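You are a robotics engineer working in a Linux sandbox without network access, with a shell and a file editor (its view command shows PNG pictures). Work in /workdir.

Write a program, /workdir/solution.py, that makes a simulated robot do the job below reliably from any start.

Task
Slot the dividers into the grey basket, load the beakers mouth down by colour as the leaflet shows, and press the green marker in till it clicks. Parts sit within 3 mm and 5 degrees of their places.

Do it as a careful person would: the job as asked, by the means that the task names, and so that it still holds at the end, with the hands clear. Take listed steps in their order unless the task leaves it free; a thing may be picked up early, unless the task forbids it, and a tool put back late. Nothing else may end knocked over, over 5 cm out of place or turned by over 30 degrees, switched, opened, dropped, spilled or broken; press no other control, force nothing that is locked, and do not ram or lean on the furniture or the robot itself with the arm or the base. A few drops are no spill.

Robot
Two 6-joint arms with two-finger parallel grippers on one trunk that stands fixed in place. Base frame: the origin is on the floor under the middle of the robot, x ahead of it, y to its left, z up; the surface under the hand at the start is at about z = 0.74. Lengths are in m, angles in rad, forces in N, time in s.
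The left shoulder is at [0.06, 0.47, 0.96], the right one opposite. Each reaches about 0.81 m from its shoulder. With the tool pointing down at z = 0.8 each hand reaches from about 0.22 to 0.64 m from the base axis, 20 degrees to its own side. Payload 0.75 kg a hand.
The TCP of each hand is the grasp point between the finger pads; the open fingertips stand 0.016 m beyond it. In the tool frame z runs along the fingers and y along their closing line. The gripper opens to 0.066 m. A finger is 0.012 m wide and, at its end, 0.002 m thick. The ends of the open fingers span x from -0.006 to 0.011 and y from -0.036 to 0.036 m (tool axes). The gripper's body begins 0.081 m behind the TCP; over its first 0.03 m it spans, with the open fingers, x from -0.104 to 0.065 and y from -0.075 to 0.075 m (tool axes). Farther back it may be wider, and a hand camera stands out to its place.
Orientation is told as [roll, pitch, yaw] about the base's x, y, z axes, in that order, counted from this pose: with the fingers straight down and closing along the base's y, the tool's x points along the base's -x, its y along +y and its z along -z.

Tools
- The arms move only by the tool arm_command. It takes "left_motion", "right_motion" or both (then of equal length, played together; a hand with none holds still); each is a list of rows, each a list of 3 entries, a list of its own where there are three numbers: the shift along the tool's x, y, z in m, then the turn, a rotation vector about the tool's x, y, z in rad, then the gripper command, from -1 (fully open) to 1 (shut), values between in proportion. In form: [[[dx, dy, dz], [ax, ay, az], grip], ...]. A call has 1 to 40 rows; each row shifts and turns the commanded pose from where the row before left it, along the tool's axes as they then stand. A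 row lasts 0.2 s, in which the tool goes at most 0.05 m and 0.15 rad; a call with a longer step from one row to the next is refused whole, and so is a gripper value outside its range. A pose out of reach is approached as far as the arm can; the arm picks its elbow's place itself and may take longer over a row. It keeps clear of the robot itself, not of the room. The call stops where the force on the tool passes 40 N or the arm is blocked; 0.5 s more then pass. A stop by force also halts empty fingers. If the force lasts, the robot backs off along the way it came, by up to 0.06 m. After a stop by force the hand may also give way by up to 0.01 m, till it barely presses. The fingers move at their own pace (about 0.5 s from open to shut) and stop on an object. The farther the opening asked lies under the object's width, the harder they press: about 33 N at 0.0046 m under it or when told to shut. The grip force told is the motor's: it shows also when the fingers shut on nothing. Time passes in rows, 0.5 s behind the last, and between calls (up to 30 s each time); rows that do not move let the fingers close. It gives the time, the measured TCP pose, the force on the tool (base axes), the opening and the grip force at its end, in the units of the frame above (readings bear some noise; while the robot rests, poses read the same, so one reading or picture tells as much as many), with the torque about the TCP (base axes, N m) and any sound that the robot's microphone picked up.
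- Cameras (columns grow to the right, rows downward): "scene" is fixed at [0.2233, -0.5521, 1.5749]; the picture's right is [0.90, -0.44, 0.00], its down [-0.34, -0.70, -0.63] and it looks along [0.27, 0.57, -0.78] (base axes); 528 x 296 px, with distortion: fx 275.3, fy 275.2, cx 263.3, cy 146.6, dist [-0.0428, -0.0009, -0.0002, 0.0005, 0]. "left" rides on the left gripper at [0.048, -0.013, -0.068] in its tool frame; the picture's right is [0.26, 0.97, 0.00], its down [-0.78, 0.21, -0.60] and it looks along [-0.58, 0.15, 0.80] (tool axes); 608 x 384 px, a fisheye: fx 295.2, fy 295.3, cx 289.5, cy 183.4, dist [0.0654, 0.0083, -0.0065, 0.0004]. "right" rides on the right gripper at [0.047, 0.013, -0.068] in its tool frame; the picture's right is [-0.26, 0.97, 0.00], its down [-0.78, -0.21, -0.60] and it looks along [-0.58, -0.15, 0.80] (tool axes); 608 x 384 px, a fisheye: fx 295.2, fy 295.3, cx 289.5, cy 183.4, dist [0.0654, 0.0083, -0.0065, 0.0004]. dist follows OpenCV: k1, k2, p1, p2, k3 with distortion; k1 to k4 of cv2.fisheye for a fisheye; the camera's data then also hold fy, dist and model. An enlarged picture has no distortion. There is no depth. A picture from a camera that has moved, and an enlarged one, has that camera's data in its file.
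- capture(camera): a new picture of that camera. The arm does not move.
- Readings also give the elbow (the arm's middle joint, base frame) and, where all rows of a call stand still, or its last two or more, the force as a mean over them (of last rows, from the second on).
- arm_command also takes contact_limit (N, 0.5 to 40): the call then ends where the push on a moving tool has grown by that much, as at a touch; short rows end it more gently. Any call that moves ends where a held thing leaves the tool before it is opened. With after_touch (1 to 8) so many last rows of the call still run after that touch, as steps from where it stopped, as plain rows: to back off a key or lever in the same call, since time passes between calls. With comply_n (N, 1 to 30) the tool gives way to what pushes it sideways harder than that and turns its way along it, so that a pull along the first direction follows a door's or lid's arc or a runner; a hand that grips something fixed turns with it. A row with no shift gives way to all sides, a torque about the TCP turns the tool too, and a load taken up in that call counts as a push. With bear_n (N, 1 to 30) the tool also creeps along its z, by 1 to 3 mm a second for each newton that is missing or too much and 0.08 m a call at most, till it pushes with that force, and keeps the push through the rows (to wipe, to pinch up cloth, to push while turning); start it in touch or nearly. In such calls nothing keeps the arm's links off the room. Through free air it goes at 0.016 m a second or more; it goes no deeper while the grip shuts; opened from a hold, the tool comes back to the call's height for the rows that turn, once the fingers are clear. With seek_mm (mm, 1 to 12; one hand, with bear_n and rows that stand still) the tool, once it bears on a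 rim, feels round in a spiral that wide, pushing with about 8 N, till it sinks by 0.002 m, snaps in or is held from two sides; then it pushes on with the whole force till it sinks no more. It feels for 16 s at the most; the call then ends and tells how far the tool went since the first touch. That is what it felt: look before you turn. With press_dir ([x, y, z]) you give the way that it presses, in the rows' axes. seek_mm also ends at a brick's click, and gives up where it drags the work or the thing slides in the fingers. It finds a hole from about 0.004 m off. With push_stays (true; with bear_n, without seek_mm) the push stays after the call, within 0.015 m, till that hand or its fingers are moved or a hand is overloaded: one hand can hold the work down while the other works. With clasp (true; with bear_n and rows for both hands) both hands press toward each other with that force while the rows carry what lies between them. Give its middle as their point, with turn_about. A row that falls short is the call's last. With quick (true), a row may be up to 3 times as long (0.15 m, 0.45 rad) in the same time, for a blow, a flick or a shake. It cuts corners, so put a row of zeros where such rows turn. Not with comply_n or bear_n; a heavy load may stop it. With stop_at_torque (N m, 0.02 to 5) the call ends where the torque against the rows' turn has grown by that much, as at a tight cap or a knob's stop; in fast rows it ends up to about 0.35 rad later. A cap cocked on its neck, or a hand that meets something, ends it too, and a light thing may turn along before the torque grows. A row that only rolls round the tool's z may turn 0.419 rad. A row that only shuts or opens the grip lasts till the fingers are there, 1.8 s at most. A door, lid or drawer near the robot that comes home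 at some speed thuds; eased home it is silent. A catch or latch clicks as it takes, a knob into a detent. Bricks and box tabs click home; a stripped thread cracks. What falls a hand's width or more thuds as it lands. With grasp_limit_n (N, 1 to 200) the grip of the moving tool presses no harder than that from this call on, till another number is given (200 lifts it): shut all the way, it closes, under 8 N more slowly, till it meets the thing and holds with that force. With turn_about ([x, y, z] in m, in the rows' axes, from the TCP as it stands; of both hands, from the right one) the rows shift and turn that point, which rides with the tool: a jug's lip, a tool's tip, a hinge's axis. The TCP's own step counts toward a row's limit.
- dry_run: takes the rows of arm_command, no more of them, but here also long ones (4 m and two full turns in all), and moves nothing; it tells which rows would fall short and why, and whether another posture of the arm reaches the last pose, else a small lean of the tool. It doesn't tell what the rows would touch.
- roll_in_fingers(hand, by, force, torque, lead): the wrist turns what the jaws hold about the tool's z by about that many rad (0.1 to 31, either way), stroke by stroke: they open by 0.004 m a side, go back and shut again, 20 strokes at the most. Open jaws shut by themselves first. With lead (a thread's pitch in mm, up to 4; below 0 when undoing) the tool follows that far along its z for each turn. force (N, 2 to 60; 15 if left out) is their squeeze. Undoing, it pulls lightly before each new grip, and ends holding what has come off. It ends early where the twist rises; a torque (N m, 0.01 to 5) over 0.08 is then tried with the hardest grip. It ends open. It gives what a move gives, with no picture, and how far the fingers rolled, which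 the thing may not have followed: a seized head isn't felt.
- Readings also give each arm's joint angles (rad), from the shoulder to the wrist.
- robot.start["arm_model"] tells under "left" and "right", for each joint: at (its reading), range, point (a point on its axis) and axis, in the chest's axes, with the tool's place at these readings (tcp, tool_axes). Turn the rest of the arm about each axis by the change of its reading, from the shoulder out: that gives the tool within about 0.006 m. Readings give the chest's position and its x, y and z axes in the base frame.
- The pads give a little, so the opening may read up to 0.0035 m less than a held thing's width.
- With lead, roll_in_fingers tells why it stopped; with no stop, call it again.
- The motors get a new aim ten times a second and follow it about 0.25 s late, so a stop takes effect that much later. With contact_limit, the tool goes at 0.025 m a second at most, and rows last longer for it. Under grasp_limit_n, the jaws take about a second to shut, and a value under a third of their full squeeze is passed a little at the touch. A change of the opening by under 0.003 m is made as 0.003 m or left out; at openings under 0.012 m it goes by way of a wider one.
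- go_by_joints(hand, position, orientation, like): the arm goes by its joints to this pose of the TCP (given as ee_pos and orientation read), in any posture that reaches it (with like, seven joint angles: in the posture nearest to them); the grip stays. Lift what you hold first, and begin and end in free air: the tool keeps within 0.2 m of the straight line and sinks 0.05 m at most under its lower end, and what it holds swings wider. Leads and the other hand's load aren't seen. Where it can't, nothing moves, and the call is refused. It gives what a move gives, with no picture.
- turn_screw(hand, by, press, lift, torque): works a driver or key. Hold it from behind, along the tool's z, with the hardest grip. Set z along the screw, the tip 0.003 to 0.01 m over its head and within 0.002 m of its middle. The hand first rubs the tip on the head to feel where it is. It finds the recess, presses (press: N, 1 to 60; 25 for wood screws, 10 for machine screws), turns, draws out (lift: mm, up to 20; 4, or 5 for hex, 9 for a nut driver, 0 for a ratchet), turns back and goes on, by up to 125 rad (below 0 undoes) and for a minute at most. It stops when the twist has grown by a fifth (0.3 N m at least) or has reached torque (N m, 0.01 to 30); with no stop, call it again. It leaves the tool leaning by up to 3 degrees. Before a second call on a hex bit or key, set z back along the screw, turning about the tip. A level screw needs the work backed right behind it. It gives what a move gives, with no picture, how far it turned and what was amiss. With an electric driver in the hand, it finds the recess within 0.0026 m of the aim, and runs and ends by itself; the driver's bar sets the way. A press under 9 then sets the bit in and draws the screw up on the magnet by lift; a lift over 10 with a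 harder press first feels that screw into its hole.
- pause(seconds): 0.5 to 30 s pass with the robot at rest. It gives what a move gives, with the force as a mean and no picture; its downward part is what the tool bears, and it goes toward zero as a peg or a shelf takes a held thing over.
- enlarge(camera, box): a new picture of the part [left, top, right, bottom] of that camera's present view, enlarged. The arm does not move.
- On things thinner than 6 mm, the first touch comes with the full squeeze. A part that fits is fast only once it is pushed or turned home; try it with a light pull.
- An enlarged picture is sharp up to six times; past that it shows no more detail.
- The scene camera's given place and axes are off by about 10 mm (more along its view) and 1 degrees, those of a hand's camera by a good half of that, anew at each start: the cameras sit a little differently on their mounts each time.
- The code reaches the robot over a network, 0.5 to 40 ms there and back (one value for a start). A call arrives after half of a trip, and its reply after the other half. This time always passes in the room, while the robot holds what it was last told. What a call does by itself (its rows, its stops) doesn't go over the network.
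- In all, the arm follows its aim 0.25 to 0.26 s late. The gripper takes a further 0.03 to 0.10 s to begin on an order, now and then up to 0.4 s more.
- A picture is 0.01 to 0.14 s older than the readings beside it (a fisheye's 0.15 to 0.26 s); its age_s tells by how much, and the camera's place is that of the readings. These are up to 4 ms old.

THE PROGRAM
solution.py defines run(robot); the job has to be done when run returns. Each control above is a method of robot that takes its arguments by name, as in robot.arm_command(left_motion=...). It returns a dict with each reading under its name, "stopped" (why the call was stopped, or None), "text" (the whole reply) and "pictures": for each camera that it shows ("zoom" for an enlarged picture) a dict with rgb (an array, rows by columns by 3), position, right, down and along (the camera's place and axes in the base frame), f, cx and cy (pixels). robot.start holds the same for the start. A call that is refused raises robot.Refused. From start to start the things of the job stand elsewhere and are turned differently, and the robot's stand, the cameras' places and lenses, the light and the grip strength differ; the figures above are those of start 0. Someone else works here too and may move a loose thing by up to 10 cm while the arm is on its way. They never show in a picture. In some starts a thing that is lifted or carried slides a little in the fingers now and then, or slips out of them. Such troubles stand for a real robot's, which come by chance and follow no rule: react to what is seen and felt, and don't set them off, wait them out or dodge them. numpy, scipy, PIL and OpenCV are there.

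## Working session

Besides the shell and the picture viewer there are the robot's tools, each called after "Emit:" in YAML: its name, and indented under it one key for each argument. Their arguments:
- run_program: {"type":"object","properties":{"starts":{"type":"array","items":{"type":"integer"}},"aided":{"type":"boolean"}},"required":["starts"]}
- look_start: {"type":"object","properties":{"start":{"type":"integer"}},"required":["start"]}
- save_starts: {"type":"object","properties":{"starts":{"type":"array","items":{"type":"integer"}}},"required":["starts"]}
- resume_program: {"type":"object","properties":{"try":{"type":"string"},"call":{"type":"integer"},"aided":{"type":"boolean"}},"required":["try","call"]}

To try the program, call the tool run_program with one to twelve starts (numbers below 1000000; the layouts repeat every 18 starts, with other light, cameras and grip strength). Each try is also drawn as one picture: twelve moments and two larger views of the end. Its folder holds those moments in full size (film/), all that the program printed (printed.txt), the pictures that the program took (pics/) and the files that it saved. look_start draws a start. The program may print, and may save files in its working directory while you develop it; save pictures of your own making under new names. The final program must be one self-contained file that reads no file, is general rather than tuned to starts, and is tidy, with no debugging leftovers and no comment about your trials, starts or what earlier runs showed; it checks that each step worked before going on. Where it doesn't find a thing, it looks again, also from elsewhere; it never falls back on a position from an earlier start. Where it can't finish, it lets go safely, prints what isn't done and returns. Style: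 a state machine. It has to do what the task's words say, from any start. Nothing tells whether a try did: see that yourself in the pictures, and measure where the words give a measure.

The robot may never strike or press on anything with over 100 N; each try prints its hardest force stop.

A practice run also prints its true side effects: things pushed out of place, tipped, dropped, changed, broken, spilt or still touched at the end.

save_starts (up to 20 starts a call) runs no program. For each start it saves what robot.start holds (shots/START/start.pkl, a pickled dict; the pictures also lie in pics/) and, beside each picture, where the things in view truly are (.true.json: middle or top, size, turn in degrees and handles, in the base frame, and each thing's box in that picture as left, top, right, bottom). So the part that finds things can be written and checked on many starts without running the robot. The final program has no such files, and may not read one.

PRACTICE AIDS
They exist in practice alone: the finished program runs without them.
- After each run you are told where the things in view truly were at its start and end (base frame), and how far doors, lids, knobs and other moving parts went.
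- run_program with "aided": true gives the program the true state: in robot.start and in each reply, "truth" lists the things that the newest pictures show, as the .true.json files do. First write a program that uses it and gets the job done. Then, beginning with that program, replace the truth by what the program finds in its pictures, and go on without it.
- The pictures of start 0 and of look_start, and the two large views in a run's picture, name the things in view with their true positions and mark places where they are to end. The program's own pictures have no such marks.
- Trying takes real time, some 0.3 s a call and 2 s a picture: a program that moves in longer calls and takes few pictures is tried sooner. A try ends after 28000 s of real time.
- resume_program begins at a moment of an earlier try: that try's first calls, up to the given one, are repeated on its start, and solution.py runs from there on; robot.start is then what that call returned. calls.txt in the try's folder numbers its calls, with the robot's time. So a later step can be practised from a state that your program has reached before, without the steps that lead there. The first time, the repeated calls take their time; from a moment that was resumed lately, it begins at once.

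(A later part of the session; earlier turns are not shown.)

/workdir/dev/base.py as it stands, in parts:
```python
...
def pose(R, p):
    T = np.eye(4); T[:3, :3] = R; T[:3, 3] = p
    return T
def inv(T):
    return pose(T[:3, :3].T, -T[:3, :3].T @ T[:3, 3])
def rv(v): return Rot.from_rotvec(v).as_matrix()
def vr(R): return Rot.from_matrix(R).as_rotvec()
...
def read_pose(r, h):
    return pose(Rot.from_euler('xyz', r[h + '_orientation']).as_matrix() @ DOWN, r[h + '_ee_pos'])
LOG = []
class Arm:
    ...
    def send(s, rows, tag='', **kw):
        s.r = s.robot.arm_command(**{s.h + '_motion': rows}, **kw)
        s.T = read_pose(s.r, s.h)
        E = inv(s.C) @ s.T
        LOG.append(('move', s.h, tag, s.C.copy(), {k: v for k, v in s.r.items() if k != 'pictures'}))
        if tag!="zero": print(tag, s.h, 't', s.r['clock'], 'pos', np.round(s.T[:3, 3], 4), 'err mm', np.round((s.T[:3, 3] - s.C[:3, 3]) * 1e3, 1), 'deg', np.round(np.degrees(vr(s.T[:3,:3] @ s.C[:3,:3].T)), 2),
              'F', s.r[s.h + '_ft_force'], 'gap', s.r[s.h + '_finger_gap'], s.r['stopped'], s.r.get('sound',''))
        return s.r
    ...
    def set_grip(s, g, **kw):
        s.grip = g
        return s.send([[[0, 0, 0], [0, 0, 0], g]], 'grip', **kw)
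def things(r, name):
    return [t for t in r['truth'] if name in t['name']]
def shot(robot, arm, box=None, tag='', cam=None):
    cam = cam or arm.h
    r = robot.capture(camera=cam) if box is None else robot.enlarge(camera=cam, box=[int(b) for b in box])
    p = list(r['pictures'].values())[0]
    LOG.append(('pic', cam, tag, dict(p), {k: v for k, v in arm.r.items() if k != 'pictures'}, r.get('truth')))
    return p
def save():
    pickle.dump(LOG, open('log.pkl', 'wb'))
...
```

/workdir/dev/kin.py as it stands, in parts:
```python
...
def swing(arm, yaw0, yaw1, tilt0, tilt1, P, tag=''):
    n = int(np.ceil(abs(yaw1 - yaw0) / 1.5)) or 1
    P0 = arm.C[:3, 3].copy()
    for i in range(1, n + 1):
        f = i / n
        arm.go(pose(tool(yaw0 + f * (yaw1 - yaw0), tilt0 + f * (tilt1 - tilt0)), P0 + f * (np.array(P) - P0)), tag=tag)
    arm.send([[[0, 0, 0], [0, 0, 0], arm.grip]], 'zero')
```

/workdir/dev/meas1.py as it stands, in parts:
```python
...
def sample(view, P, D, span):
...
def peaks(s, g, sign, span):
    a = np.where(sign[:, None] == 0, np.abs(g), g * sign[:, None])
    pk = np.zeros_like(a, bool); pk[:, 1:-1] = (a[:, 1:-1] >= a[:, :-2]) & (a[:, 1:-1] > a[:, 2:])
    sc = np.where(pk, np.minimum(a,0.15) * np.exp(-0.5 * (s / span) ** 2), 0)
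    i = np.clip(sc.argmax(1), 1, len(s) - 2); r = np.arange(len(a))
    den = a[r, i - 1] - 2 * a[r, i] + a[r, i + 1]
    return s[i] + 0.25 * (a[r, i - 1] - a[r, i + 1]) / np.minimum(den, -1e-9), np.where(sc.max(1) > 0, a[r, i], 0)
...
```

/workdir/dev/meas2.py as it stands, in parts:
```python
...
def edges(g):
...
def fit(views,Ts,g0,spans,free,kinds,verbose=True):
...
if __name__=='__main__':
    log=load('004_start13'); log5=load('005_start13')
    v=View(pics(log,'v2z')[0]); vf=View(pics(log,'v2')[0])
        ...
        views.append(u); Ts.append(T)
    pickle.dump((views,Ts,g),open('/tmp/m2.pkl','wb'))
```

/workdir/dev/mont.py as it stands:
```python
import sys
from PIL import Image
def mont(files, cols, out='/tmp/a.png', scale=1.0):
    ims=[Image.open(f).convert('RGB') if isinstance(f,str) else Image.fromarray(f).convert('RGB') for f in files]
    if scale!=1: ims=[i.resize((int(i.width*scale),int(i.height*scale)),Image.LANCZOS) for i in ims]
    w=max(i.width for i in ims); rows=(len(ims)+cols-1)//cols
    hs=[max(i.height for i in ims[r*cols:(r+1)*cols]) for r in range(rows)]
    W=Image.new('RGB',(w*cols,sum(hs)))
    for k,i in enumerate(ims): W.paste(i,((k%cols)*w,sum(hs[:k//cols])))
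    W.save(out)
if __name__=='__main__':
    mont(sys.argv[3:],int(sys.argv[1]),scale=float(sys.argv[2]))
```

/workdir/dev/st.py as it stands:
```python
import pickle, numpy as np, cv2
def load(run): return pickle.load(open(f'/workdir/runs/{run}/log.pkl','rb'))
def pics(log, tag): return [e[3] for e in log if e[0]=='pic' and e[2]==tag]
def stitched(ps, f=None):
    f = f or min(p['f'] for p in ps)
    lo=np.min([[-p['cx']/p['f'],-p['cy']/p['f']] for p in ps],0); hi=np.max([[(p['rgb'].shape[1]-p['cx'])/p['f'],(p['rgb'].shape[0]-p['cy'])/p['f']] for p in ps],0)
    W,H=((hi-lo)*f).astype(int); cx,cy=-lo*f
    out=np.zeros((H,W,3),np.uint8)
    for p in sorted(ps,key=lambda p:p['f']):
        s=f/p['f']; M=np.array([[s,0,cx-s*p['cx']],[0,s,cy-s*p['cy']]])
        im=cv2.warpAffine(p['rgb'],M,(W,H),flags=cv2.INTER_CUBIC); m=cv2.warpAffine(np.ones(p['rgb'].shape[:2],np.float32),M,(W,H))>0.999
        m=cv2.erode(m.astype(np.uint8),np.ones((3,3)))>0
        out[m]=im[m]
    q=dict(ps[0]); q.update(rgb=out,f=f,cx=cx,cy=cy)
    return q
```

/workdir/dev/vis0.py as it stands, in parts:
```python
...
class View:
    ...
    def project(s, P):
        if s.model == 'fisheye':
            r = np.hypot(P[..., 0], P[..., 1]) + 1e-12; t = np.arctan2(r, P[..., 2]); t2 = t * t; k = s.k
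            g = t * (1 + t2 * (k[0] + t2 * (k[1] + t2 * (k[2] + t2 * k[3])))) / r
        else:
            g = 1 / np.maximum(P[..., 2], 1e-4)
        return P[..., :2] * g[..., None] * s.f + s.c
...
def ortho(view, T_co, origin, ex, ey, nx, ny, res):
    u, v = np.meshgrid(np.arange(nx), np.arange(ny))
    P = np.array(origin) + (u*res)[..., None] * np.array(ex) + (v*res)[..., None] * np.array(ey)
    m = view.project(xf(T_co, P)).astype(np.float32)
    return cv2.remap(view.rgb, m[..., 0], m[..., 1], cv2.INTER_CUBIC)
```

```bash
cd /workdir; cat > dev/e3.py <<'EOF'
import sys, io
def run(robot):
    out = sys.stdout; sys.stdout = io.StringIO()
    try: work(robot)
    finally:
        open('moves.txt', 'w').write(sys.stdout.getvalue()); sys.stdout = out
        LOG.append(('start', {k: v for k, v in robot.start.items() if k != 'pictures'}))
        save()
def work(robot):
    A = {h: Arm(robot, h) for h in ('left', 'right')}
    c = np.array(things(robot.start, 'basket')[0]['centre'])
    rng = np.random.default_rng(int(c[0] * 1000))
    for h, sg in (('left', 1), ('right', -1)):
        a = A[h]
        swing(a, 0, 0, 0, 1.0, [0.5, 0.47 * sg, 1.08])
        for g in (-1, -0.6, -0.2, 0.4, 1):
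            a.set_grip(g); a.send([[[0, 0, 0], [0, 0, 0], g]], 'zero')
            shot(robot, a, tag='fing')
        a.set_grip(-1)
        swing(a, 0, 0, 1.0, 0, [0.35, 0.47 * sg, 1.0])
    for h, sg in (('left', 1), ('right', -1)):
        a = A[h]; sh = np.array([0.06, 0.47 * sg])
        az = np.arctan2(*(c[:2] - sh)[::-1]); D = np.linalg.norm(c[:2] - sh)
        y0 = t0 = 0
        for k in range(14):
            rel = 0 if k < 2 else rng.uniform(-1.6, 1.6) if k % 2 else rng.uniform(-0.3, 0.3)
            tilt = 0 if k < 1 else rng.uniform(-0.1, 0.55)
            z = 1.04 if k < 1 else rng.uniform(0.87, 0.97)
            yaw = az + rel
            d = np.array([np.cos(yaw), np.sin(yaw)])
            P = c[:2] - d * (z - 0.76) * np.tan(0.45 + tilt * 0.8) * 0.8 + rng.uniform(-0.03, 0.03, 2)
            wr = P - d * 0.2 * np.sin(tilt) - sh; wz = z + 0.2 * np.cos(tilt) - 0.96
            lim = np.sqrt(0.585**2 - wz**2); n = np.linalg.norm(wr)
            if n > lim: P = P - wr * (1 - lim / n)
            swing(a, y0, yaw, t0, tilt, [*P, z], f'v{k}'); y0, t0 = yaw, tilt
            shot(robot, a, tag='view')
        swing(a, y0, az, t0, 0, [*(sh + 0.45 * np.array([np.cos(az), np.sin(az)])), 1.0])
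        swing(a, az, 0, 0, 0, [0.35, 0.47 * sg, 1.0])
    L, R = A['left'], A['right']
    swing(L, 0, 0, 0, 0, [0.42, 0.13, 0.93])
    swing(R, 0, 1.57, 0, 0.9, [0.42, -0.10, 1.0])
    shot(robot, R, [190, 20, 410, 240], 'grip')
    swing(L, 0, 1.57, 0, 0, [0.42, 0.13, 0.93])
    shot(robot, R, [190, 20, 410, 240], 'grip')
EOF
cat dev/base.py dev/kin.py dev/e3.py > solution.py
```

```text
(no output)
```

Emit:
run_program:
  starts: [12,17,26,34]
  aided: true

```text
start 12: the program ran to its end; ended at 147 s after 144 calls; force stops 0; side effects: none; picture: runs/006_start12/film.png
truly, at the start (base frame, m): grey beaker basket middle [0.409, 0.058, 0.766], turned -90.0 degrees; long black divider middle [0.446, 0.386, 0.768], turned -122.0 degrees; short white divider middle [0.49, 0.359, 0.768], turned 58.0 degrees; long black divider middle [0.534, 0.331, 0.768], turned -122.0 degrees; short white divider middle [0.578, 0.304, 0.768], turned 58.0 degrees; blue beaker middle [0.319, -0.137, 0.784], turned 78.0 degrees; blue beaker middle [0.435, -0.24, 0.784], turned 105.0 degrees; blue beaker middle [0.53, -0.364, 0.784], turned 87.0 degrees; yellow beaker middle [0.283, -0.243, 0.784], turned 91.0 degrees; yellow beaker middle [0.445, -0.336, 0.784], turned 90.0 degrees; yellow beaker middle [0.517, -0.152, 0.784], turned 92.0 degrees; red beaker middle [0.333, -0.354, 0.784], turned 102.0 degrees; red beaker middle [0.433, -0.124, 0.784], turned 82.0 degrees; red beaker middle [0.546, -0.234, 0.784], turned 93.0 degrees; green marker middle [0.331, 0.291, 0.756], turned -104.0 degrees; marker block middle [0.331, 0.291, 0.747], turned -104.0 degrees
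truly, at the end (base frame, m): grey beaker basket middle [0.409, 0.058, 0.766], turned -90.0 degrees; long black divider middle [0.446, 0.386, 0.768], turned -122.0 degrees; short white divider middle [0.49, 0.359, 0.768], turned 58.0 degrees; long black divider middle [0.534, 0.331, 0.768], turned -122.0 degrees; short white divider middle [0.578, 0.304, 0.768], turned 58.0 degrees; blue beaker middle [0.435, -0.24, 0.784], turned 105.0 degrees; blue beaker middle [0.53, -0.364, 0.784], turned 87.0 degrees; yellow beaker middle [0.283, -0.243, 0.784], turned 91.0 degrees; yellow beaker middle [0.445, -0.336, 0.784], turned 90.0 degrees; yellow beaker middle [0.517, -0.152, 0.784], turned 92.0 degrees; red beaker middle [0.333, -0.354, 0.784], turned 102.0 degrees; red beaker middle [0.433, -0.124, 0.784], turned 82.0 degrees; red beaker middle [0.546, -0.234, 0.784], turned 93.0 degrees; green marker middle [0.331, 0.291, 0.756], turned -104.0 degrees; marker block middle [0.331, 0.291, 0.747], turned -104.0 degrees; divider stand middle [0.512, 0.345, 0.75], turned -122.0 degrees

start 17: the program ran to its end; ended at 146 s after 142 calls; force stops 0; side effects: none; picture: runs/006_start17/film.png
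truly, at the start (base frame, m): grey beaker basket middle [0.392, 0.024, 0.766], turned -3.0 degrees; long black divider middle [0.407, 0.28, 0.768], turned -53.0 degrees; short white divider middle [0.448, 0.312, 0.768], turned 127.0 degrees; long black divider middle [0.49, 0.343, 0.768], turned -53.0 degrees; short white divider middle [0.531, 0.375, 0.768], turned 127.0 degrees; blue beaker middle [0.302, -0.149, 0.784], turned 91.0 degrees; blue beaker middle [0.42, -0.235, 0.784], turned 101.0 degrees; blue beaker middle [0.531, -0.368, 0.784], turned 85.0 degrees; yellow beaker middle [0.313, -0.257, 0.784], turned 98.0 degrees; yellow beaker middle [0.445, -0.346, 0.784], turned 68.0 degrees; yellow beaker middle [0.584, -0.142, 0.784], turned 59.0 degrees; red beaker middle [0.336, -0.372, 0.784], turned 98.0 degrees; red beaker middle [0.445, -0.151, 0.784], turned 88.0 degrees; red beaker middle [0.56, -0.275, 0.784], turned 119.0 degrees; green marker middle [0.283, 0.202, 0.756], turned -66.0 degrees; marker block middle [0.283, 0.202, 0.747], turned -66.0 degrees
truly, at the end (base frame, m): grey beaker basket middle [0.392, 0.024, 0.766], turned -3.0 degrees; long black divider middle [0.407, 0.28, 0.768], turned -53.0 degrees; short white divider middle [0.448, 0.312, 0.768], turned 127.0 degrees; long black divider middle [0.49, 0.343, 0.768], turned -53.0 degrees; short white divider middle [0.531, 0.375, 0.768], turned 127.0 degrees; blue beaker middle [0.302, -0.149, 0.784], turned 91.0 degrees; blue beaker middle [0.42, -0.235, 0.784], turned 101.0 degrees; blue beaker middle [0.531, -0.368, 0.784], turned 85.0 degrees; yellow beaker middle [0.313, -0.257, 0.784], turned 98.0 degrees; yellow beaker middle [0.445, -0.346, 0.784], turned 68.0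 degrees; yellow beaker middle [0.584, -0.142, 0.784], turned 59.0 degrees; red beaker middle [0.336, -0.372, 0.784], turned 98.0 degrees; red beaker middle [0.445, -0.151, 0.784], turned 88.0 degrees; red beaker middle [0.56, -0.275, 0.784], turned 119.0 degrees; green marker middle [0.283, 0.202, 0.756], turned -66.0 degrees; marker block middle [0.283, 0.202, 0.747], turned -66.0 degrees

start 26: the program ran to its end; ended at 165 s after 148 calls; force stops 0; side effects: none; picture: runs/006_start26/film.png
truly, at the start (base frame, m): grey beaker basket middle [0.435, 0.04, 0.766], turned -98.0 degrees; long black divider middle [0.405, 0.312, 0.768], turned -82.0 degrees; short white divider middle [0.456, 0.319, 0.768], turned 98.0 degrees; long black divider middle [0.508, 0.326, 0.768], turned -82.0 degrees; short white divider middle [0.559, 0.334, 0.768], turned 98.0 degrees; blue beaker middle [0.344, -0.203, 0.784], turned 89.0 degrees; blue beaker middle [0.448, -0.285, 0.784], turned 81.0 degrees; blue beaker middle [0.535, -0.391, 0.784], turned 81.0 degrees; yellow beaker middle [0.293, -0.3, 0.784], turned 65.0 degrees; yellow beaker middle [0.413, -0.387, 0.784], turned 100.0 degrees; yellow beaker middle [0.577, -0.153, 0.784], turned 93.0 degrees; red beaker middle [0.326, -0.427, 0.784], turned 112.0 degrees; red beaker middle [0.468, -0.207, 0.784], turned 90.0 degrees; red beaker middle [0.546, -0.264, 0.784], turned 88.0 degrees; green marker middle [0.293, 0.222, 0.756], turned -70.0 degrees; marker block middle [0.293, 0.222, 0.747], turned -70.0 degrees
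truly, at the end (base frame, m): grey beaker basket middle [0.435, 0.04, 0.766], turned -98.0 degrees; long black divider middle [0.405, 0.312, 0.768], turned -82.0 degrees; short white divider middle [0.456, 0.319, 0.768], turned 98.0 degrees; long black divider middle [0.508, 0.326, 0.768], turned -82.0 degrees; short white divider middle [0.559, 0.334, 0.768], turned 98.0 degrees; blue beaker middle [0.344, -0.203, 0.784], turned 89.0 degrees; blue beaker middle [0.448, -0.285, 0.784], turned 81.0 degrees; blue beaker middle [0.535, -0.391, 0.784], turned 81.0 degrees; yellow beaker middle [0.293, -0.3, 0.784], turned 65.0 degrees; yellow beaker middle [0.413, -0.387, 0.784], turned 100.0 degrees; yellow beaker middle [0.577, -0.153, 0.784], turned 93.0 degrees; red beaker middle [0.326, -0.427, 0.784], turned 112.0 degrees; red beaker middle [0.468, -0.207, 0.784], turned 90.0 degrees; red beaker middle [0.546, -0.264, 0.784], turned 88.0 degrees; green marker middle [0.293, 0.222, 0.756], turned -70.0 degrees; marker block middle [0.293, 0.222, 0.747], turned -70.0 degrees

start 34: the program ran to its end; ended at 149 s after 142 calls; force stops 0; side effects: none; picture: runs/006_start34/film.png
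truly, at the start (base frame, m): grey beaker basket middle [0.467, 0.033, 0.766], turned -88.0 degrees; long black divider middle [0.45, 0.316, 0.768], turned -83.0 degrees; short white divider middle [0.502, 0.322, 0.768], turned 97.0 degrees; long black divider middle [0.554, 0.328, 0.768], turned -83.0 degrees; short white divider middle [0.605, 0.335, 0.768], turned 97.0 degrees; blue beaker middle [0.287, -0.149, 0.784], turned 112.0 degrees; blue beaker middle [0.414, -0.287, 0.784], turned 96.0 degrees; blue beaker middle [0.627, -0.371, 0.784], turned 81.0 degrees; yellow beaker middle [0.33, -0.282, 0.784], turned 76.0 degrees; yellow beaker middle [0.5, -0.421, 0.784], turned 113.0 degrees; yellow beaker middle [0.527, -0.148, 0.784], turned 79.0 degrees; red beaker middle [0.324, -0.388, 0.784], turned 122.0 degrees; red beaker middle [0.399, -0.19, 0.784], turned 86.0 degrees; red beaker middle [0.501, -0.267, 0.784], turned 91.0 degrees; green marker middle [0.336, 0.219, 0.756], turned -116.0 degrees; marker block middle [0.336, 0.219, 0.747], turned -116.0 degrees
truly, at the end (base frame, m): grey beaker basket middle [0.467, 0.033, 0.766], turned -88.0 degrees; long black divider middle [0.45, 0.316, 0.768], turned -83.0 degrees; short white divider middle [0.502, 0.322, 0.768], turned 97.0 degrees; long black divider middle [0.554, 0.328, 0.768], turned -83.0 degrees; short white divider middle [0.605, 0.335, 0.768], turned 97.0 degrees; blue beaker middle [0.287, -0.149, 0.784], turned 112.0 degrees; blue beaker middle [0.414, -0.287, 0.784], turned 96.0 degrees; blue beaker middle [0.627, -0.371, 0.784], turned 81.0 degrees; yellow beaker middle [0.33, -0.282, 0.784], turned 76.0 degrees; yellow beaker middle [0.5, -0.421, 0.784], turned 113.0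 degrees; yellow beaker middle [0.527, -0.148, 0.784], turned 79.0 degrees; red beaker middle [0.324, -0.388, 0.784], turned 122.0 degrees; red beaker middle [0.399, -0.19, 0.784], turned 86.0 degrees; red beaker middle [0.501, -0.267, 0.784], turned 91.0 degrees; green marker middle [0.336, 0.219, 0.756], turned -116.0 degrees; marker block middle [0.336, 0.219, 0.747], turned -116.0 degrees
```

```bash
cd /workdir; python3 - <<'EOF'
import sys; sys.path.insert(0,'/workdir/dev')
from st import *; from mont import mont
log=load('006_start12')
f=pics(log,'fing')
mont([f[0]['rgb'],f[2]['rgb'],f[4]['rgb']]+[p['rgb'] for p in pics(log,'grip')]+[pics(log,'view')[0]['rgb']],3)
EOF
```

```text
(no output)
```

View /tmp/a.png

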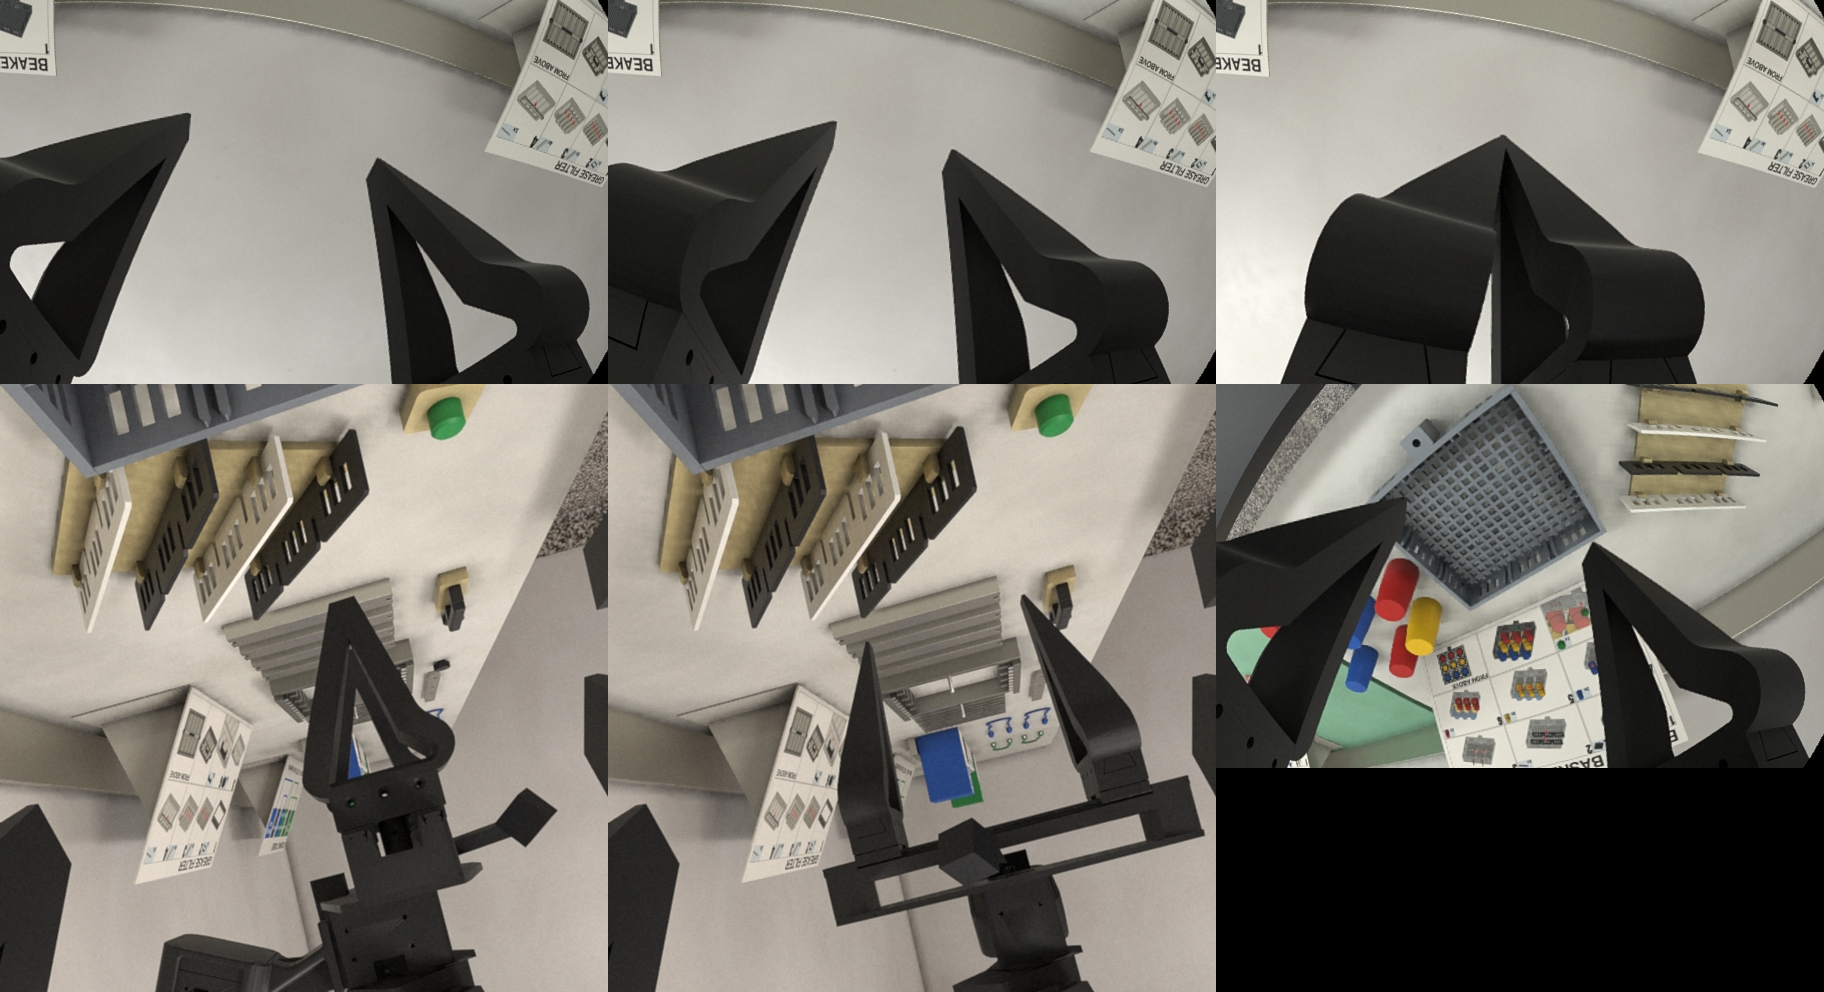

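```bash
cd /workdir; cat > dev/fing.py <<'EOF'
import sys; sys.path.insert(0,'/workdir/dev')
from meas1 import *
from mont import mont
D=[]  # (key, hand, gap, view, nominal mount)
for s in (12,17,26,34):
    log=load(f'006_start{s}')
    for e in log:
        if e[0]=='pic' and e[2]=='fing':
            v=View(e[3]); h=e[1]
            D.append(((s,h),h,e[4][h+'_finger_gap'],v,inv(read_pose(e[4],h))@v.T))
for s in range(18):
    if s in(12,17): continue
    d=pickle.load(open(f'shots/{s}/start.pkl','rb'))
    for h in ('left','right'):
        v=View(d['pictures'][h]); D.append(((s,h),h,d[h+'_finger_gap'],v,inv(read_pose(d,h))@v.T))
if __name__=='__main__':
    for d in D[:40:5]+D[40:48]: print(d[0],d[2],d[4][:3,3]*1e3,np.degrees(vr(d[4][:3,:3])),d[3].f,d[3].c,d[3].k*100)
    print([d[2] for d in D[:5]])
    # rough triangulation from hand-picked points: start 12 left, gaps 0 and 2, both fingers
    from scipy.optimize import least_squares
    a,b=D[0],D[2]
    obs={'tip_near':[(a,-1,(190,114)),(a,1,(377,158)),(b,-1,(228,122)),(b,1,(343,150))],'tip_far':[(a,-1,(189,139)),(a,1,(367,179)),(b,-1,(225,146)),(b,1,(335,173))]}
    def P(x,sg,gap): return np.array([x[0],sg*(x[1]+gap/2),x[2]])
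    def f(x):
        r=[]
        for k,key in enumerate(obs):
            for d,sg,uv in obs[key]:
                r+=list(d[3].project(xf(inv(d[4]@pose(np.eye(3),x[6:9])),P(x[3*k:3*k+3],sg,d[2])))-uv)
        return np.r_[r,x[6:9]*100]
    r=least_squares(f,[0.006,0,0.016,-0.006,0,0.016,0,0,0]); print(r.x*1e3,r.fun)
    ims=[cv2.resize(d[3].rgb[90:210,140:420],None,fx=3,fy=3,interpolation=cv2.INTER_CUBIC) for d in D[:5]+D[5:6]]
    mont([(255*(i/255.)**0.6).astype(np.uint8) for i in ims],2)
EOF
python3 dev/fing.py
```

```text
(12, 'left') 0.0659 [ 48.2  -12.64 -68.93] [-31.11 -23.93  72.42] [295.2 295.3] [289.5 183.4] [ 6.54  0.83 -0.65  0.04]
(12, 'right') 0.0659 [ 47.46  13.   -68.21] [-25.67 -33.42 100.8 ] [295.2 295.3] [289.5 183.4] [ 6.54  0.83 -0.65  0.04]
(17, 'left') 0.0659 [ 47.   -11.93 -66.9 ] [-31.12 -24.02  72.36] [295.2 295.3] [289.5 183.4] [ 6.54  0.83 -0.65  0.04]
(17, 'right') 0.0659 [ 47.36  12.41 -67.63] [-25.63 -33.43 100.68] [295.2 295.3] [289.5 183.4] [ 6.54  0.83 -0.65  0.04]
(26, 'left') 0.0661 [ 46.99 -12.16 -66.59] [-31.23 -24.07  72.49] [295.2 295.3] [289.5 183.4] [ 6.54  0.83 -0.65  0.04]
(26, 'right') 0.0661 [ 47.19  12.5  -67.36] [-25.72 -33.48 100.85] [295.2 295.3] [289.5 183.4] [ 6.54  0.83 -0.65  0.04]
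(34, 'left') 0.066 [ 47.34 -11.56 -67.59] [-31.1  -23.98  72.39] [295.2 295.3] [289.5 183.4] [ 6.54  0.83 -0.65  0.04]
(34, 'right') 0.066 [ 47.02  12.97 -67.72] [-25.62 -33.41 100.76] [295.2 295.3] [289.5 183.4] [ 6.54  0.83 -0.65  0.04]
(0, 'left') 0.0659 [ 47.87 -13.52 -67.71] [-31.23 -23.98  72.48] [295.2 295.3] [289.5 183.4] [ 6.54  0.83 -0.65  0.04]
(0, 'right') 0.0659 [ 47.95  12.42 -68.11] [-25.73 -33.36 100.85] [295.2 295.3] [289.5 183.4] [ 6.54  0.83 -0.65  0.04]
(1, 'left') 0.066 [ 48.25 -12.69 -67.58] [-31.16 -23.98  72.39] [295.2 295.3] [289.5 183.4] [ 6.54  0.83 -0.65  0.04]
(1, 'right') 0.066 [ 47.59  12.75 -68.14] [-25.75 -33.33 100.86] [295.2 295.3] [289.5 183.4] [ 6.54  0.83 -0.65  0.04]
(2, 'left') 0.066 [ 47.21 -13.89 -67.69] [-31.1  -24.    72.41] [295.2 295.3] [289.5 183.4] [ 6.54  0.83 -0.65  0.04]
(2, 'right') 0.066 [ 47.46  12.22 -68.02] [-25.54 -33.36 100.8 ] [295.2 295.3] [289.5 183.4] [ 6.54  0.83 -0.65  0.04]
(3, 'left') 0.0661 [ 46.21 -11.92 -67.81] [-31.16 -24.07  72.51] [295.2 295.3] [289.5 183.4] [ 6.54  0.83 -0.65  0.04]
(3, 'right') 0.0661 [ 46.89  12.32 -68.17] [-25.65 -33.51 100.85] [295.2 295.3] [289.5 183.4] [ 6.54  0.83 -0.65  0.04]
[0.0659, 0.0529, 0.04, 0.02, 0.0]
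[ 3.65  0.52 20.06 -4.95 -0.04 18.29  1.66  0.42 -0.15] [ 0.02  0.05 -0.65 -0.44  0.2   0.68  1.17 -0.16 -0.89 -0.1  -0.22 -0.3   0.22  1.33  0.11 -1.17  0.17  0.04 -0.02]
```

View /tmp/a.png

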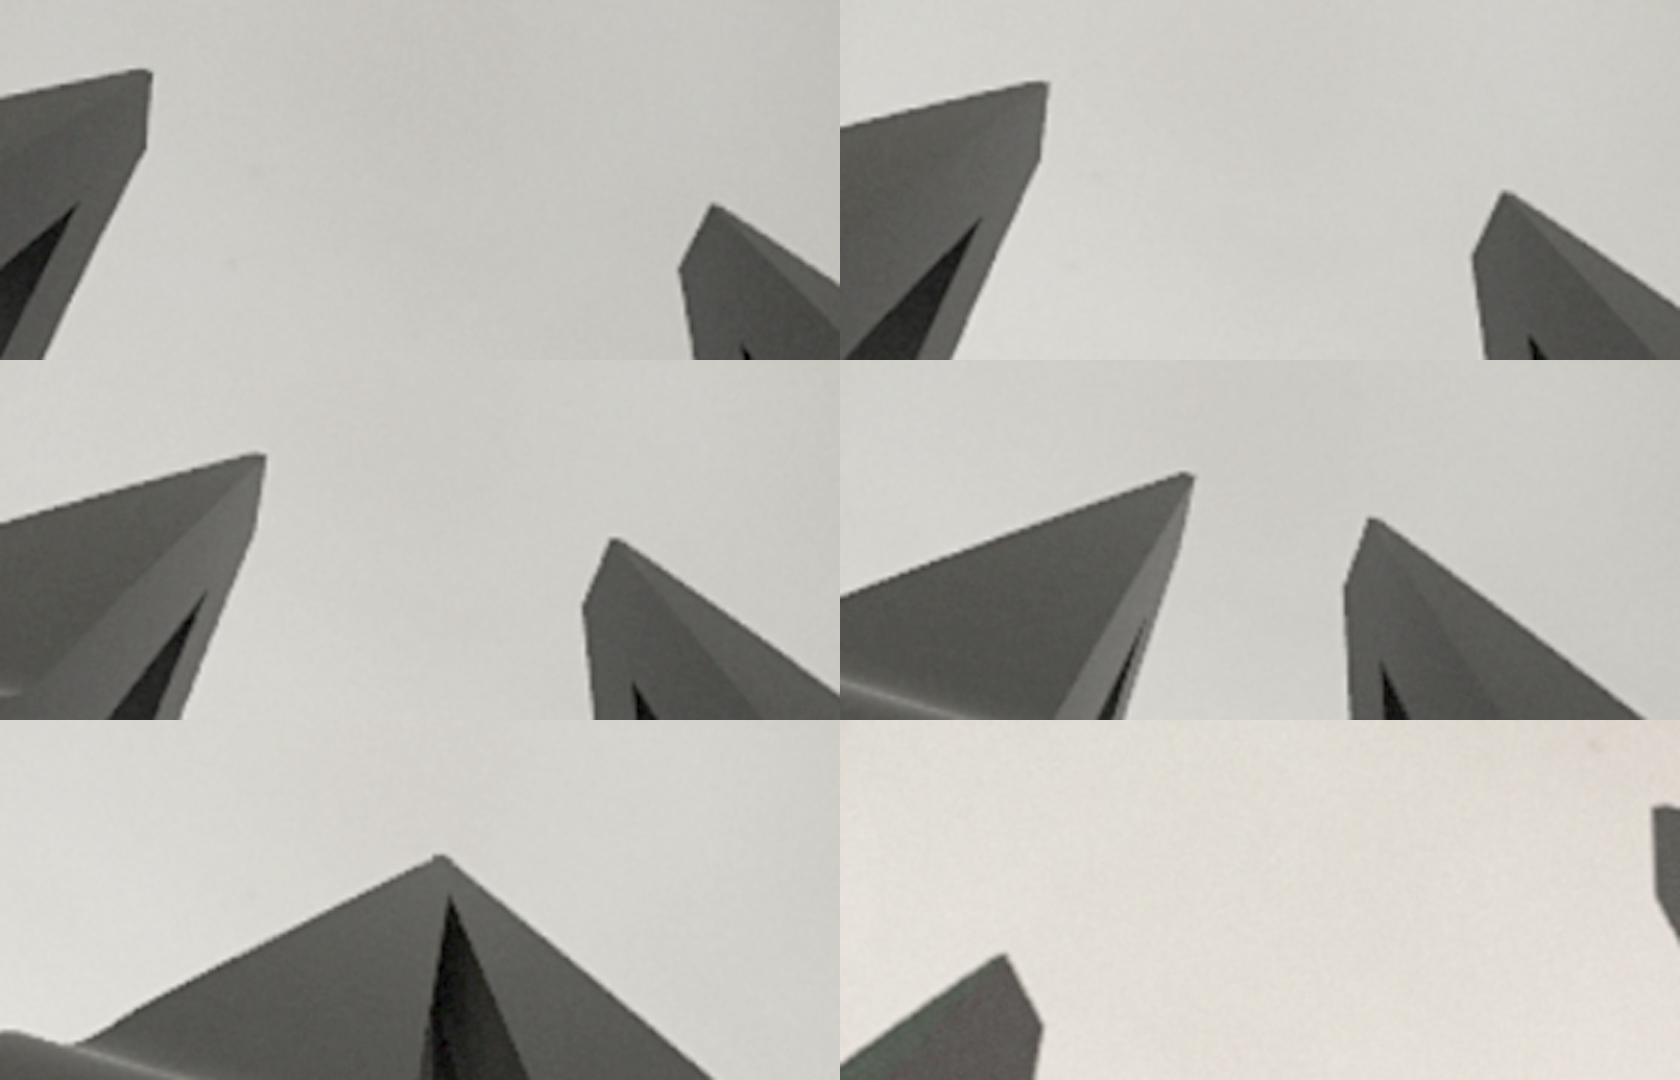

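```bash
cd /workdir; cat > dev/fing2.py <<'EOF'
import sys; sys.path.insert(0,'/workdir/dev')
from fing import *
from scipy.sparse import lil_matrix
def lines(m, gap):
    a1=[m[0],m[1],-0.012]; a0=[m[2],m[3],0.015]; b0=[0.0042,m[4],m[5]]; b1=[-0.0042,m[4],m[6]]; c0=[m[7],m[8],0.014]; c1=[m[9],m[10],-0.042]
    P=[];Dn=[];S=[]
    for sg in (-1,1):
        for p,q,n in ((a1,a0,14),(b0,b1,7),(c0,c1,22)):
            p=np.array(p)*[1,sg,1]+[0,sg*gap/2,0]; q=np.array(q)*[1,sg,1]+[0,sg*gap/2,0]
            f=np.linspace(0.1,0.9,n)[:,None]
            P.append(p+f*(q-p)); Dn.append(np.tile((q-p)/np.linalg.norm(q-p),(n,1))); S+= [-sg*1.0]*n
    return np.vstack(P),np.vstack(Dn),-np.array(S)
def measure(v,M,m,gap,span):
    P,Dn,S=lines(m,gap); T=inv(M)
    uv,n,s,g=sample(v,xf(T,P),Dn@T[:3,:3].T,span)
    a=g*S[:,None]; 
    off,st=peaks(s,g*0.15,S,span)
    ok=(st>0.03)&(uv[:,1]<v.h-4)
    return ok,(uv+n*off[:,None])[ok],n[ok]
def coarse(v,M,m,gap):
    P,Dn,S=lines(m,gap); G=cv2.GaussianBlur(v.grey,(0,0),1.5); best=None
    T=inv(M); Pc=xf(T,P); uv=v.project(Pc); t=v.project(Pc+1e-4*Dn@T[:3,:3].T)-uv; t/=np.linalg.norm(t,axis=1)[:,None]; n=np.c_[-t[:,1],t[:,0]]*S[:,None]
    r=np.arange(-8,8.1,1)*1e-3
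    O=np.stack(np.meshgrid(r,r,r*1.7),-1).reshape(-1,3)
    U=v.project(Pc[None]+O[:,None]).astype(np.float32)
    look=lambda U: cv2.remap(G,U[...,0],U[...,1],cv2.INTER_LINEAR,borderMode=cv2.BORDER_REPLICATE)
    sc=np.clip(look(U+np.float32(2*n))-look(U-np.float32(2*n)),-0.7,0.7).mean(1)
    return M@pose(np.eye(3),-O[sc.argmax()]),sc.max()
if __name__=='__main__':
    m=np.array([0.015,0.010,0.005,0.0015,0,0.016,0.016,-0.0055,0,-0.02,0.002])
    a,b=D[0],D[2]
    M0=a[4]@pose(np.eye(3),np.array([1.66,0.42,-0.15])*1e-3); M0[:3,3]+=[0.0006,0,-0.003]
    for it in range(3):
        Ms=[measure(d[3],M0,m,d[2],[14,6,3][it]) for d in D[:3]]
        def f(x):
            M=M0@pose(np.eye(3),x[11:]); 
            return np.concatenate([((d[3].project(xf(inv(M),lines(m+x[:11],d[2])[0][ok]))-u)*n).sum(1) for d,(ok,u,n) in zip(D[:3],Ms)]+[x*100])
        r=least_squares(f,np.zeros(14),loss='soft_l1',x_scale=1e-3); m=m+r.x[:11]; M0=M0@pose(np.eye(3),r.x[11:]); print(m*1e3,np.median(abs(r.fun)))
    U=[d for d in D if d[2]>0.035]; keys=sorted({d[0] for d in U}); N={d[0]:d[4] for d in U[::-1]}; Mx={}
    for k in keys:
        d=[d for d in U if d[0]==k][0]; Mx[k],sc=coarse(d[3],d[4],m,d[2])
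    for span in (4,2.5,2,1.5):
        Ms=[measure(d[3],Mx[d[0]],m,d[2],span) for d in U]
        def f(x):
            X={k:Mx[k]@pose(rv(x[11+6*i:][:3]),x[14+6*i:][:3]) for i,k in enumerate(keys)}
            r=[((d[3].project(xf(inv(X[d[0]]),lines(m+x[:11],d[2])[0][ok]))-u)*n).sum(1) for d,(ok,u,n) in zip(U,Ms)]
            for k in keys:
                E=inv(N[k])@X[k]; r.append(np.r_[vr(E[:3,:3])/0.01,E[:3,3]/0.003]*0.3)
            return np.concatenate(r)
        n0=len(f(np.zeros(11+6*len(keys)))); Sp=lil_matrix((n0,11+6*len(keys))); o=0
        for d,(ok,u,n) in zip(U,Ms):
            i=keys.index(d[0]); Sp[o:o+len(u),:11]=1; Sp[o:o+len(u),11+6*i:17+6*i]=1; o+=len(u)
        for i in range(len(keys)): Sp[o:o+6,11+6*i:17+6*i]=1; o+=6
        from scipy.optimize._numdiff import approx_derivative, group_columns
        x=np.zeros(11+6*len(keys)); grp=group_columns(Sp)
        for it in range(4):
            r=f(x); J=approx_derivative(f,x,method='2-point',abs_step=1e-7,sparsity=(Sp,grp)).toarray(); w=1/(1+(r/(span/5))**2); w[-6*len(keys):]=1
            x-=np.linalg.solve(J.T@(J*w[:,None]),J.T@(w*r))
        m=m+x[:11]; Mx={k:Mx[k]@pose(rv(x[11+6*i:][:3]),x[14+6*i:][:3]) for i,k in enumerate(keys)}
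        print(span,m*1e3,np.median(abs(r)))
    E=np.array([np.r_[np.degrees(vr((inv(N[k])@Mx[k])[:3,:3])),(inv(N[k])@Mx[k])[:3,3]*1e3] for k in keys])
    for k,e in zip(keys,E):
        if k[0] in (12,17,26,34,13): print(k,e)
    print('mean L',E[::2].mean(0),'R',E[1::2].mean(0),'std',E.std(0),'max',abs(E).max(0))
    for h in ('left','right'):
        print(h,np.mean([N[k][:3,3] for k in keys if k[1]==h],0)*1e3,np.mean([vr(N[k][:3,:3]) for k in keys if k[1]==h],0)*1000)
    pickle.dump((m,Mx,N),open('/tmp/fing.pkl','wb'))
EOF
time python3 dev/fing2.py
```

```text
[ 11.15  17.31   5.79   3.29   0.11  13.52  13.74  -3.34   0.27 -21.82   5.09] 0.11418972125990476
[ 12.01  13.01   6.18   2.51   0.1   15.    14.91  -3.76   0.26 -22.49   5.22] 0.1005367545343923
[ 11.88  13.57   6.11   2.64   0.1   14.82  14.77  -3.63   0.24 -22.46   5.23] 0.09427369541247273
4 [ 13.18  14.11   7.64   2.72   0.07  16.55  16.29  -3.03   0.28 -23.37   5.88] 0.09331560035410613
2.5 [ 13.23  13.87   7.73   2.34   0.09  15.74  15.14  -2.41   0.19 -22.78   5.82] 0.0866321643766759
2 [ 13.31  13.94   7.81   2.4    0.09  15.93  15.13  -2.4    0.2  -22.78   5.84] 0.08571836582748535
1.5 [ 13.25  13.97   7.77   2.39   0.1   15.93  15.13  -2.44   0.21 -22.8    5.83] 0.083618600579082
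(12, 'left') [-0.06  0.49 -0.03  1.72 -0.58 -4.7 ]
(12, 'right') [-0.29 -0.7  -0.17 -3.53 -5.77  8.1 ]
(13, 'left') [-0.09  0.    0.32 -2.05  1.64 -6.  ]
(13, 'right') [ 0.26 -0.39 -0.28  0.77 -2.88 -0.75]
(17, 'left') [-0.16  0.69  0.01  1.55 -4.27 -0.12]
(17, 'right') [ 0.51 -0.71  0.4   6.18  2.    2.27]
(26, 'left') [ 0.08  0.31  0.27  2.73 -2.75  3.15]
(26, 'right') [ 0.34 -0.07 -0.24 -2.99  0.14 -3.18]
(34, 'left') [-0.49 -0.23  0.34 -1.63  5.7   1.47]
(34, 'right') [-0.24 -0.33 -0.04  0.52 -1.64 -5.48]
mean L [-0.04  0.4   0.03  0.37 -0.22 -1.71] R [-0.13 -0.33 -0.02 -0.19  0.35  1.77] std [0.33 0.51 0.3  3.08 3.33 6.73] max [ 0.85  0.99  0.61  9.32  6.62 15.26]
left [ 47.08 -12.57 -67.62] [-543.95 -418.8  1264.16]
right [ 47.4   12.49 -67.92] [-448.19 -582.5  1759.55]
real	0m6.582s
user	0m8.003s
sys	0m0.504s
```

```bash
cd /workdir; cat > dev/meas3.py <<'EOF'
import sys; sys.path.insert(0,'/workdir/dev')
from meas2 import *
views,Ts,g=pickle.load(open('/tmp/m2.pkl','rb'))
log5=load('005_start13'); log=load('004_start13')
use=[0,1,3]
V=[views[i] for i in use]; T=[Ts[i] for i in use]
V.append(View(pics(log,'v0z')[0])); T.append(Ts[3])
W=views[3].T@Ts[3]
def lock(u,T0):
    best=None
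    for dx in np.arange(-8,8.1,4):
        for dy in np.arange(-8,8.1,4):
            Tt=T0@pose(np.eye(3),[dx*1e-3,dy*1e-3,0]); 
            (Tt,),_=fit([u],[Tt],g,[4,2],[],[1],False)
            S=edges(g); P=xf(Tt,S[:,:3]); uv,n,s,gr=sample(u,P,S[:,3:6]@Tt[:3,:3].T,2*u.f[0]/300); off,st=peaks(s,gr,S[:,6],2*u.f[0]/300)
            ok=(uv[:,0]>5)&(uv[:,1]>5)&(uv[:,0]<u.w-5)&(uv[:,1]<u.h-5)
            sc=((st>0.02)&(abs(off)<0.5*u.f[0]/300)&ok)@np.where(S[:,7]==0,3,1)
            if best is None or sc>best[0]: best=(sc,Tt)
    return best[1]
r=View(stitched(pics(log5,'ribs'))); rf=View(pics(log5,'ribs_f')[0]); Tr=lock(rf,inv(rf.T)@W)
sd=View(stitched(pics(log5,'side'))); sf=View(pics(log5,'side_f')[0]); Tsd=lock(sf,inv(sf.T)@W)
V+= [rf,sf,r,sd]; T+=[Tr,Tsd,Tr,Tsd]
T,g=fit(V,T,g,[2,1.5],[],[0,1])
T,g=fit(V,T,g,[1.2,1,0.8],[1,2,4,5,6,7,8],[0,1])
print((T[0]-T[1])*1e3,(T[4]-T[6])*1e3,sep='\n')
pickle.dump((V,T,g),open('/tmp/m3.pkl','wb'))
res=0.0001; a,b,t=g[:3]
o1=ortho(r,T[6],[0.04-0.0,b-t,0.056],[-1,0,0],[0,0,-1],1600,580,res)
o2=ortho(r,T[6],[0.04,b-t-0.005,0.056],[-1,0,0],[0,0,-1],1600,580,res)
o3=ortho(sd,T[7],[a-t,-0.11,0.056],[0,1,0],[0,0,-1],1600,580,res)
o=np.vstack([o1,o2,o3]).copy(); o=np.clip(o*1.5,0,255).astype(np.uint8)
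o[::100,::4]=(255,255,0); o[::4,::100]=(255,255,0)
Image.fromarray(o).save('/tmp/a.png')
EOF
time python3 dev/meas3.py
```

```text
2 [117.5  110.     7.    52.     5.    14.67  13.67   4.8    4.3 ] med 0.12155562897168581 2924
1.5 [117.5  110.     7.    52.     5.    14.67  13.67   4.8    4.3 ] med 0.11447947503937925 2878
1.2 [117.5  109.73   6.89  52.     5.02  14.61  13.62   4.76   4.34] med 0.10515783543167863 2835
1 [117.5  109.33   6.89  52.     5.65  14.49  13.51   4.71   4.3 ] med 0.09742238391290312 2796
0.8 [117.5  108.51   6.89  52.     6.29  14.32  13.36   4.66   4.26] med 0.09644802991894066 2803
[[ 0.88 -5.85  4.08 -1.55]
 [-3.49  3.77 -6.48 -0.45]
 [-5.83 -7.38 -4.01  9.51]
 [ 0.    0.    0.    0.  ]]
[[ 0.13 -0.91  1.86 -0.28]
 [ 0.45 -1.15  1.76 -0.31]
 [-2.27  1.48  1.21 -0.07]
 [ 0.    0.    0.    0.  ]]
real	0m9.939s
user	0m14.506s
sys	0m0.345s
```

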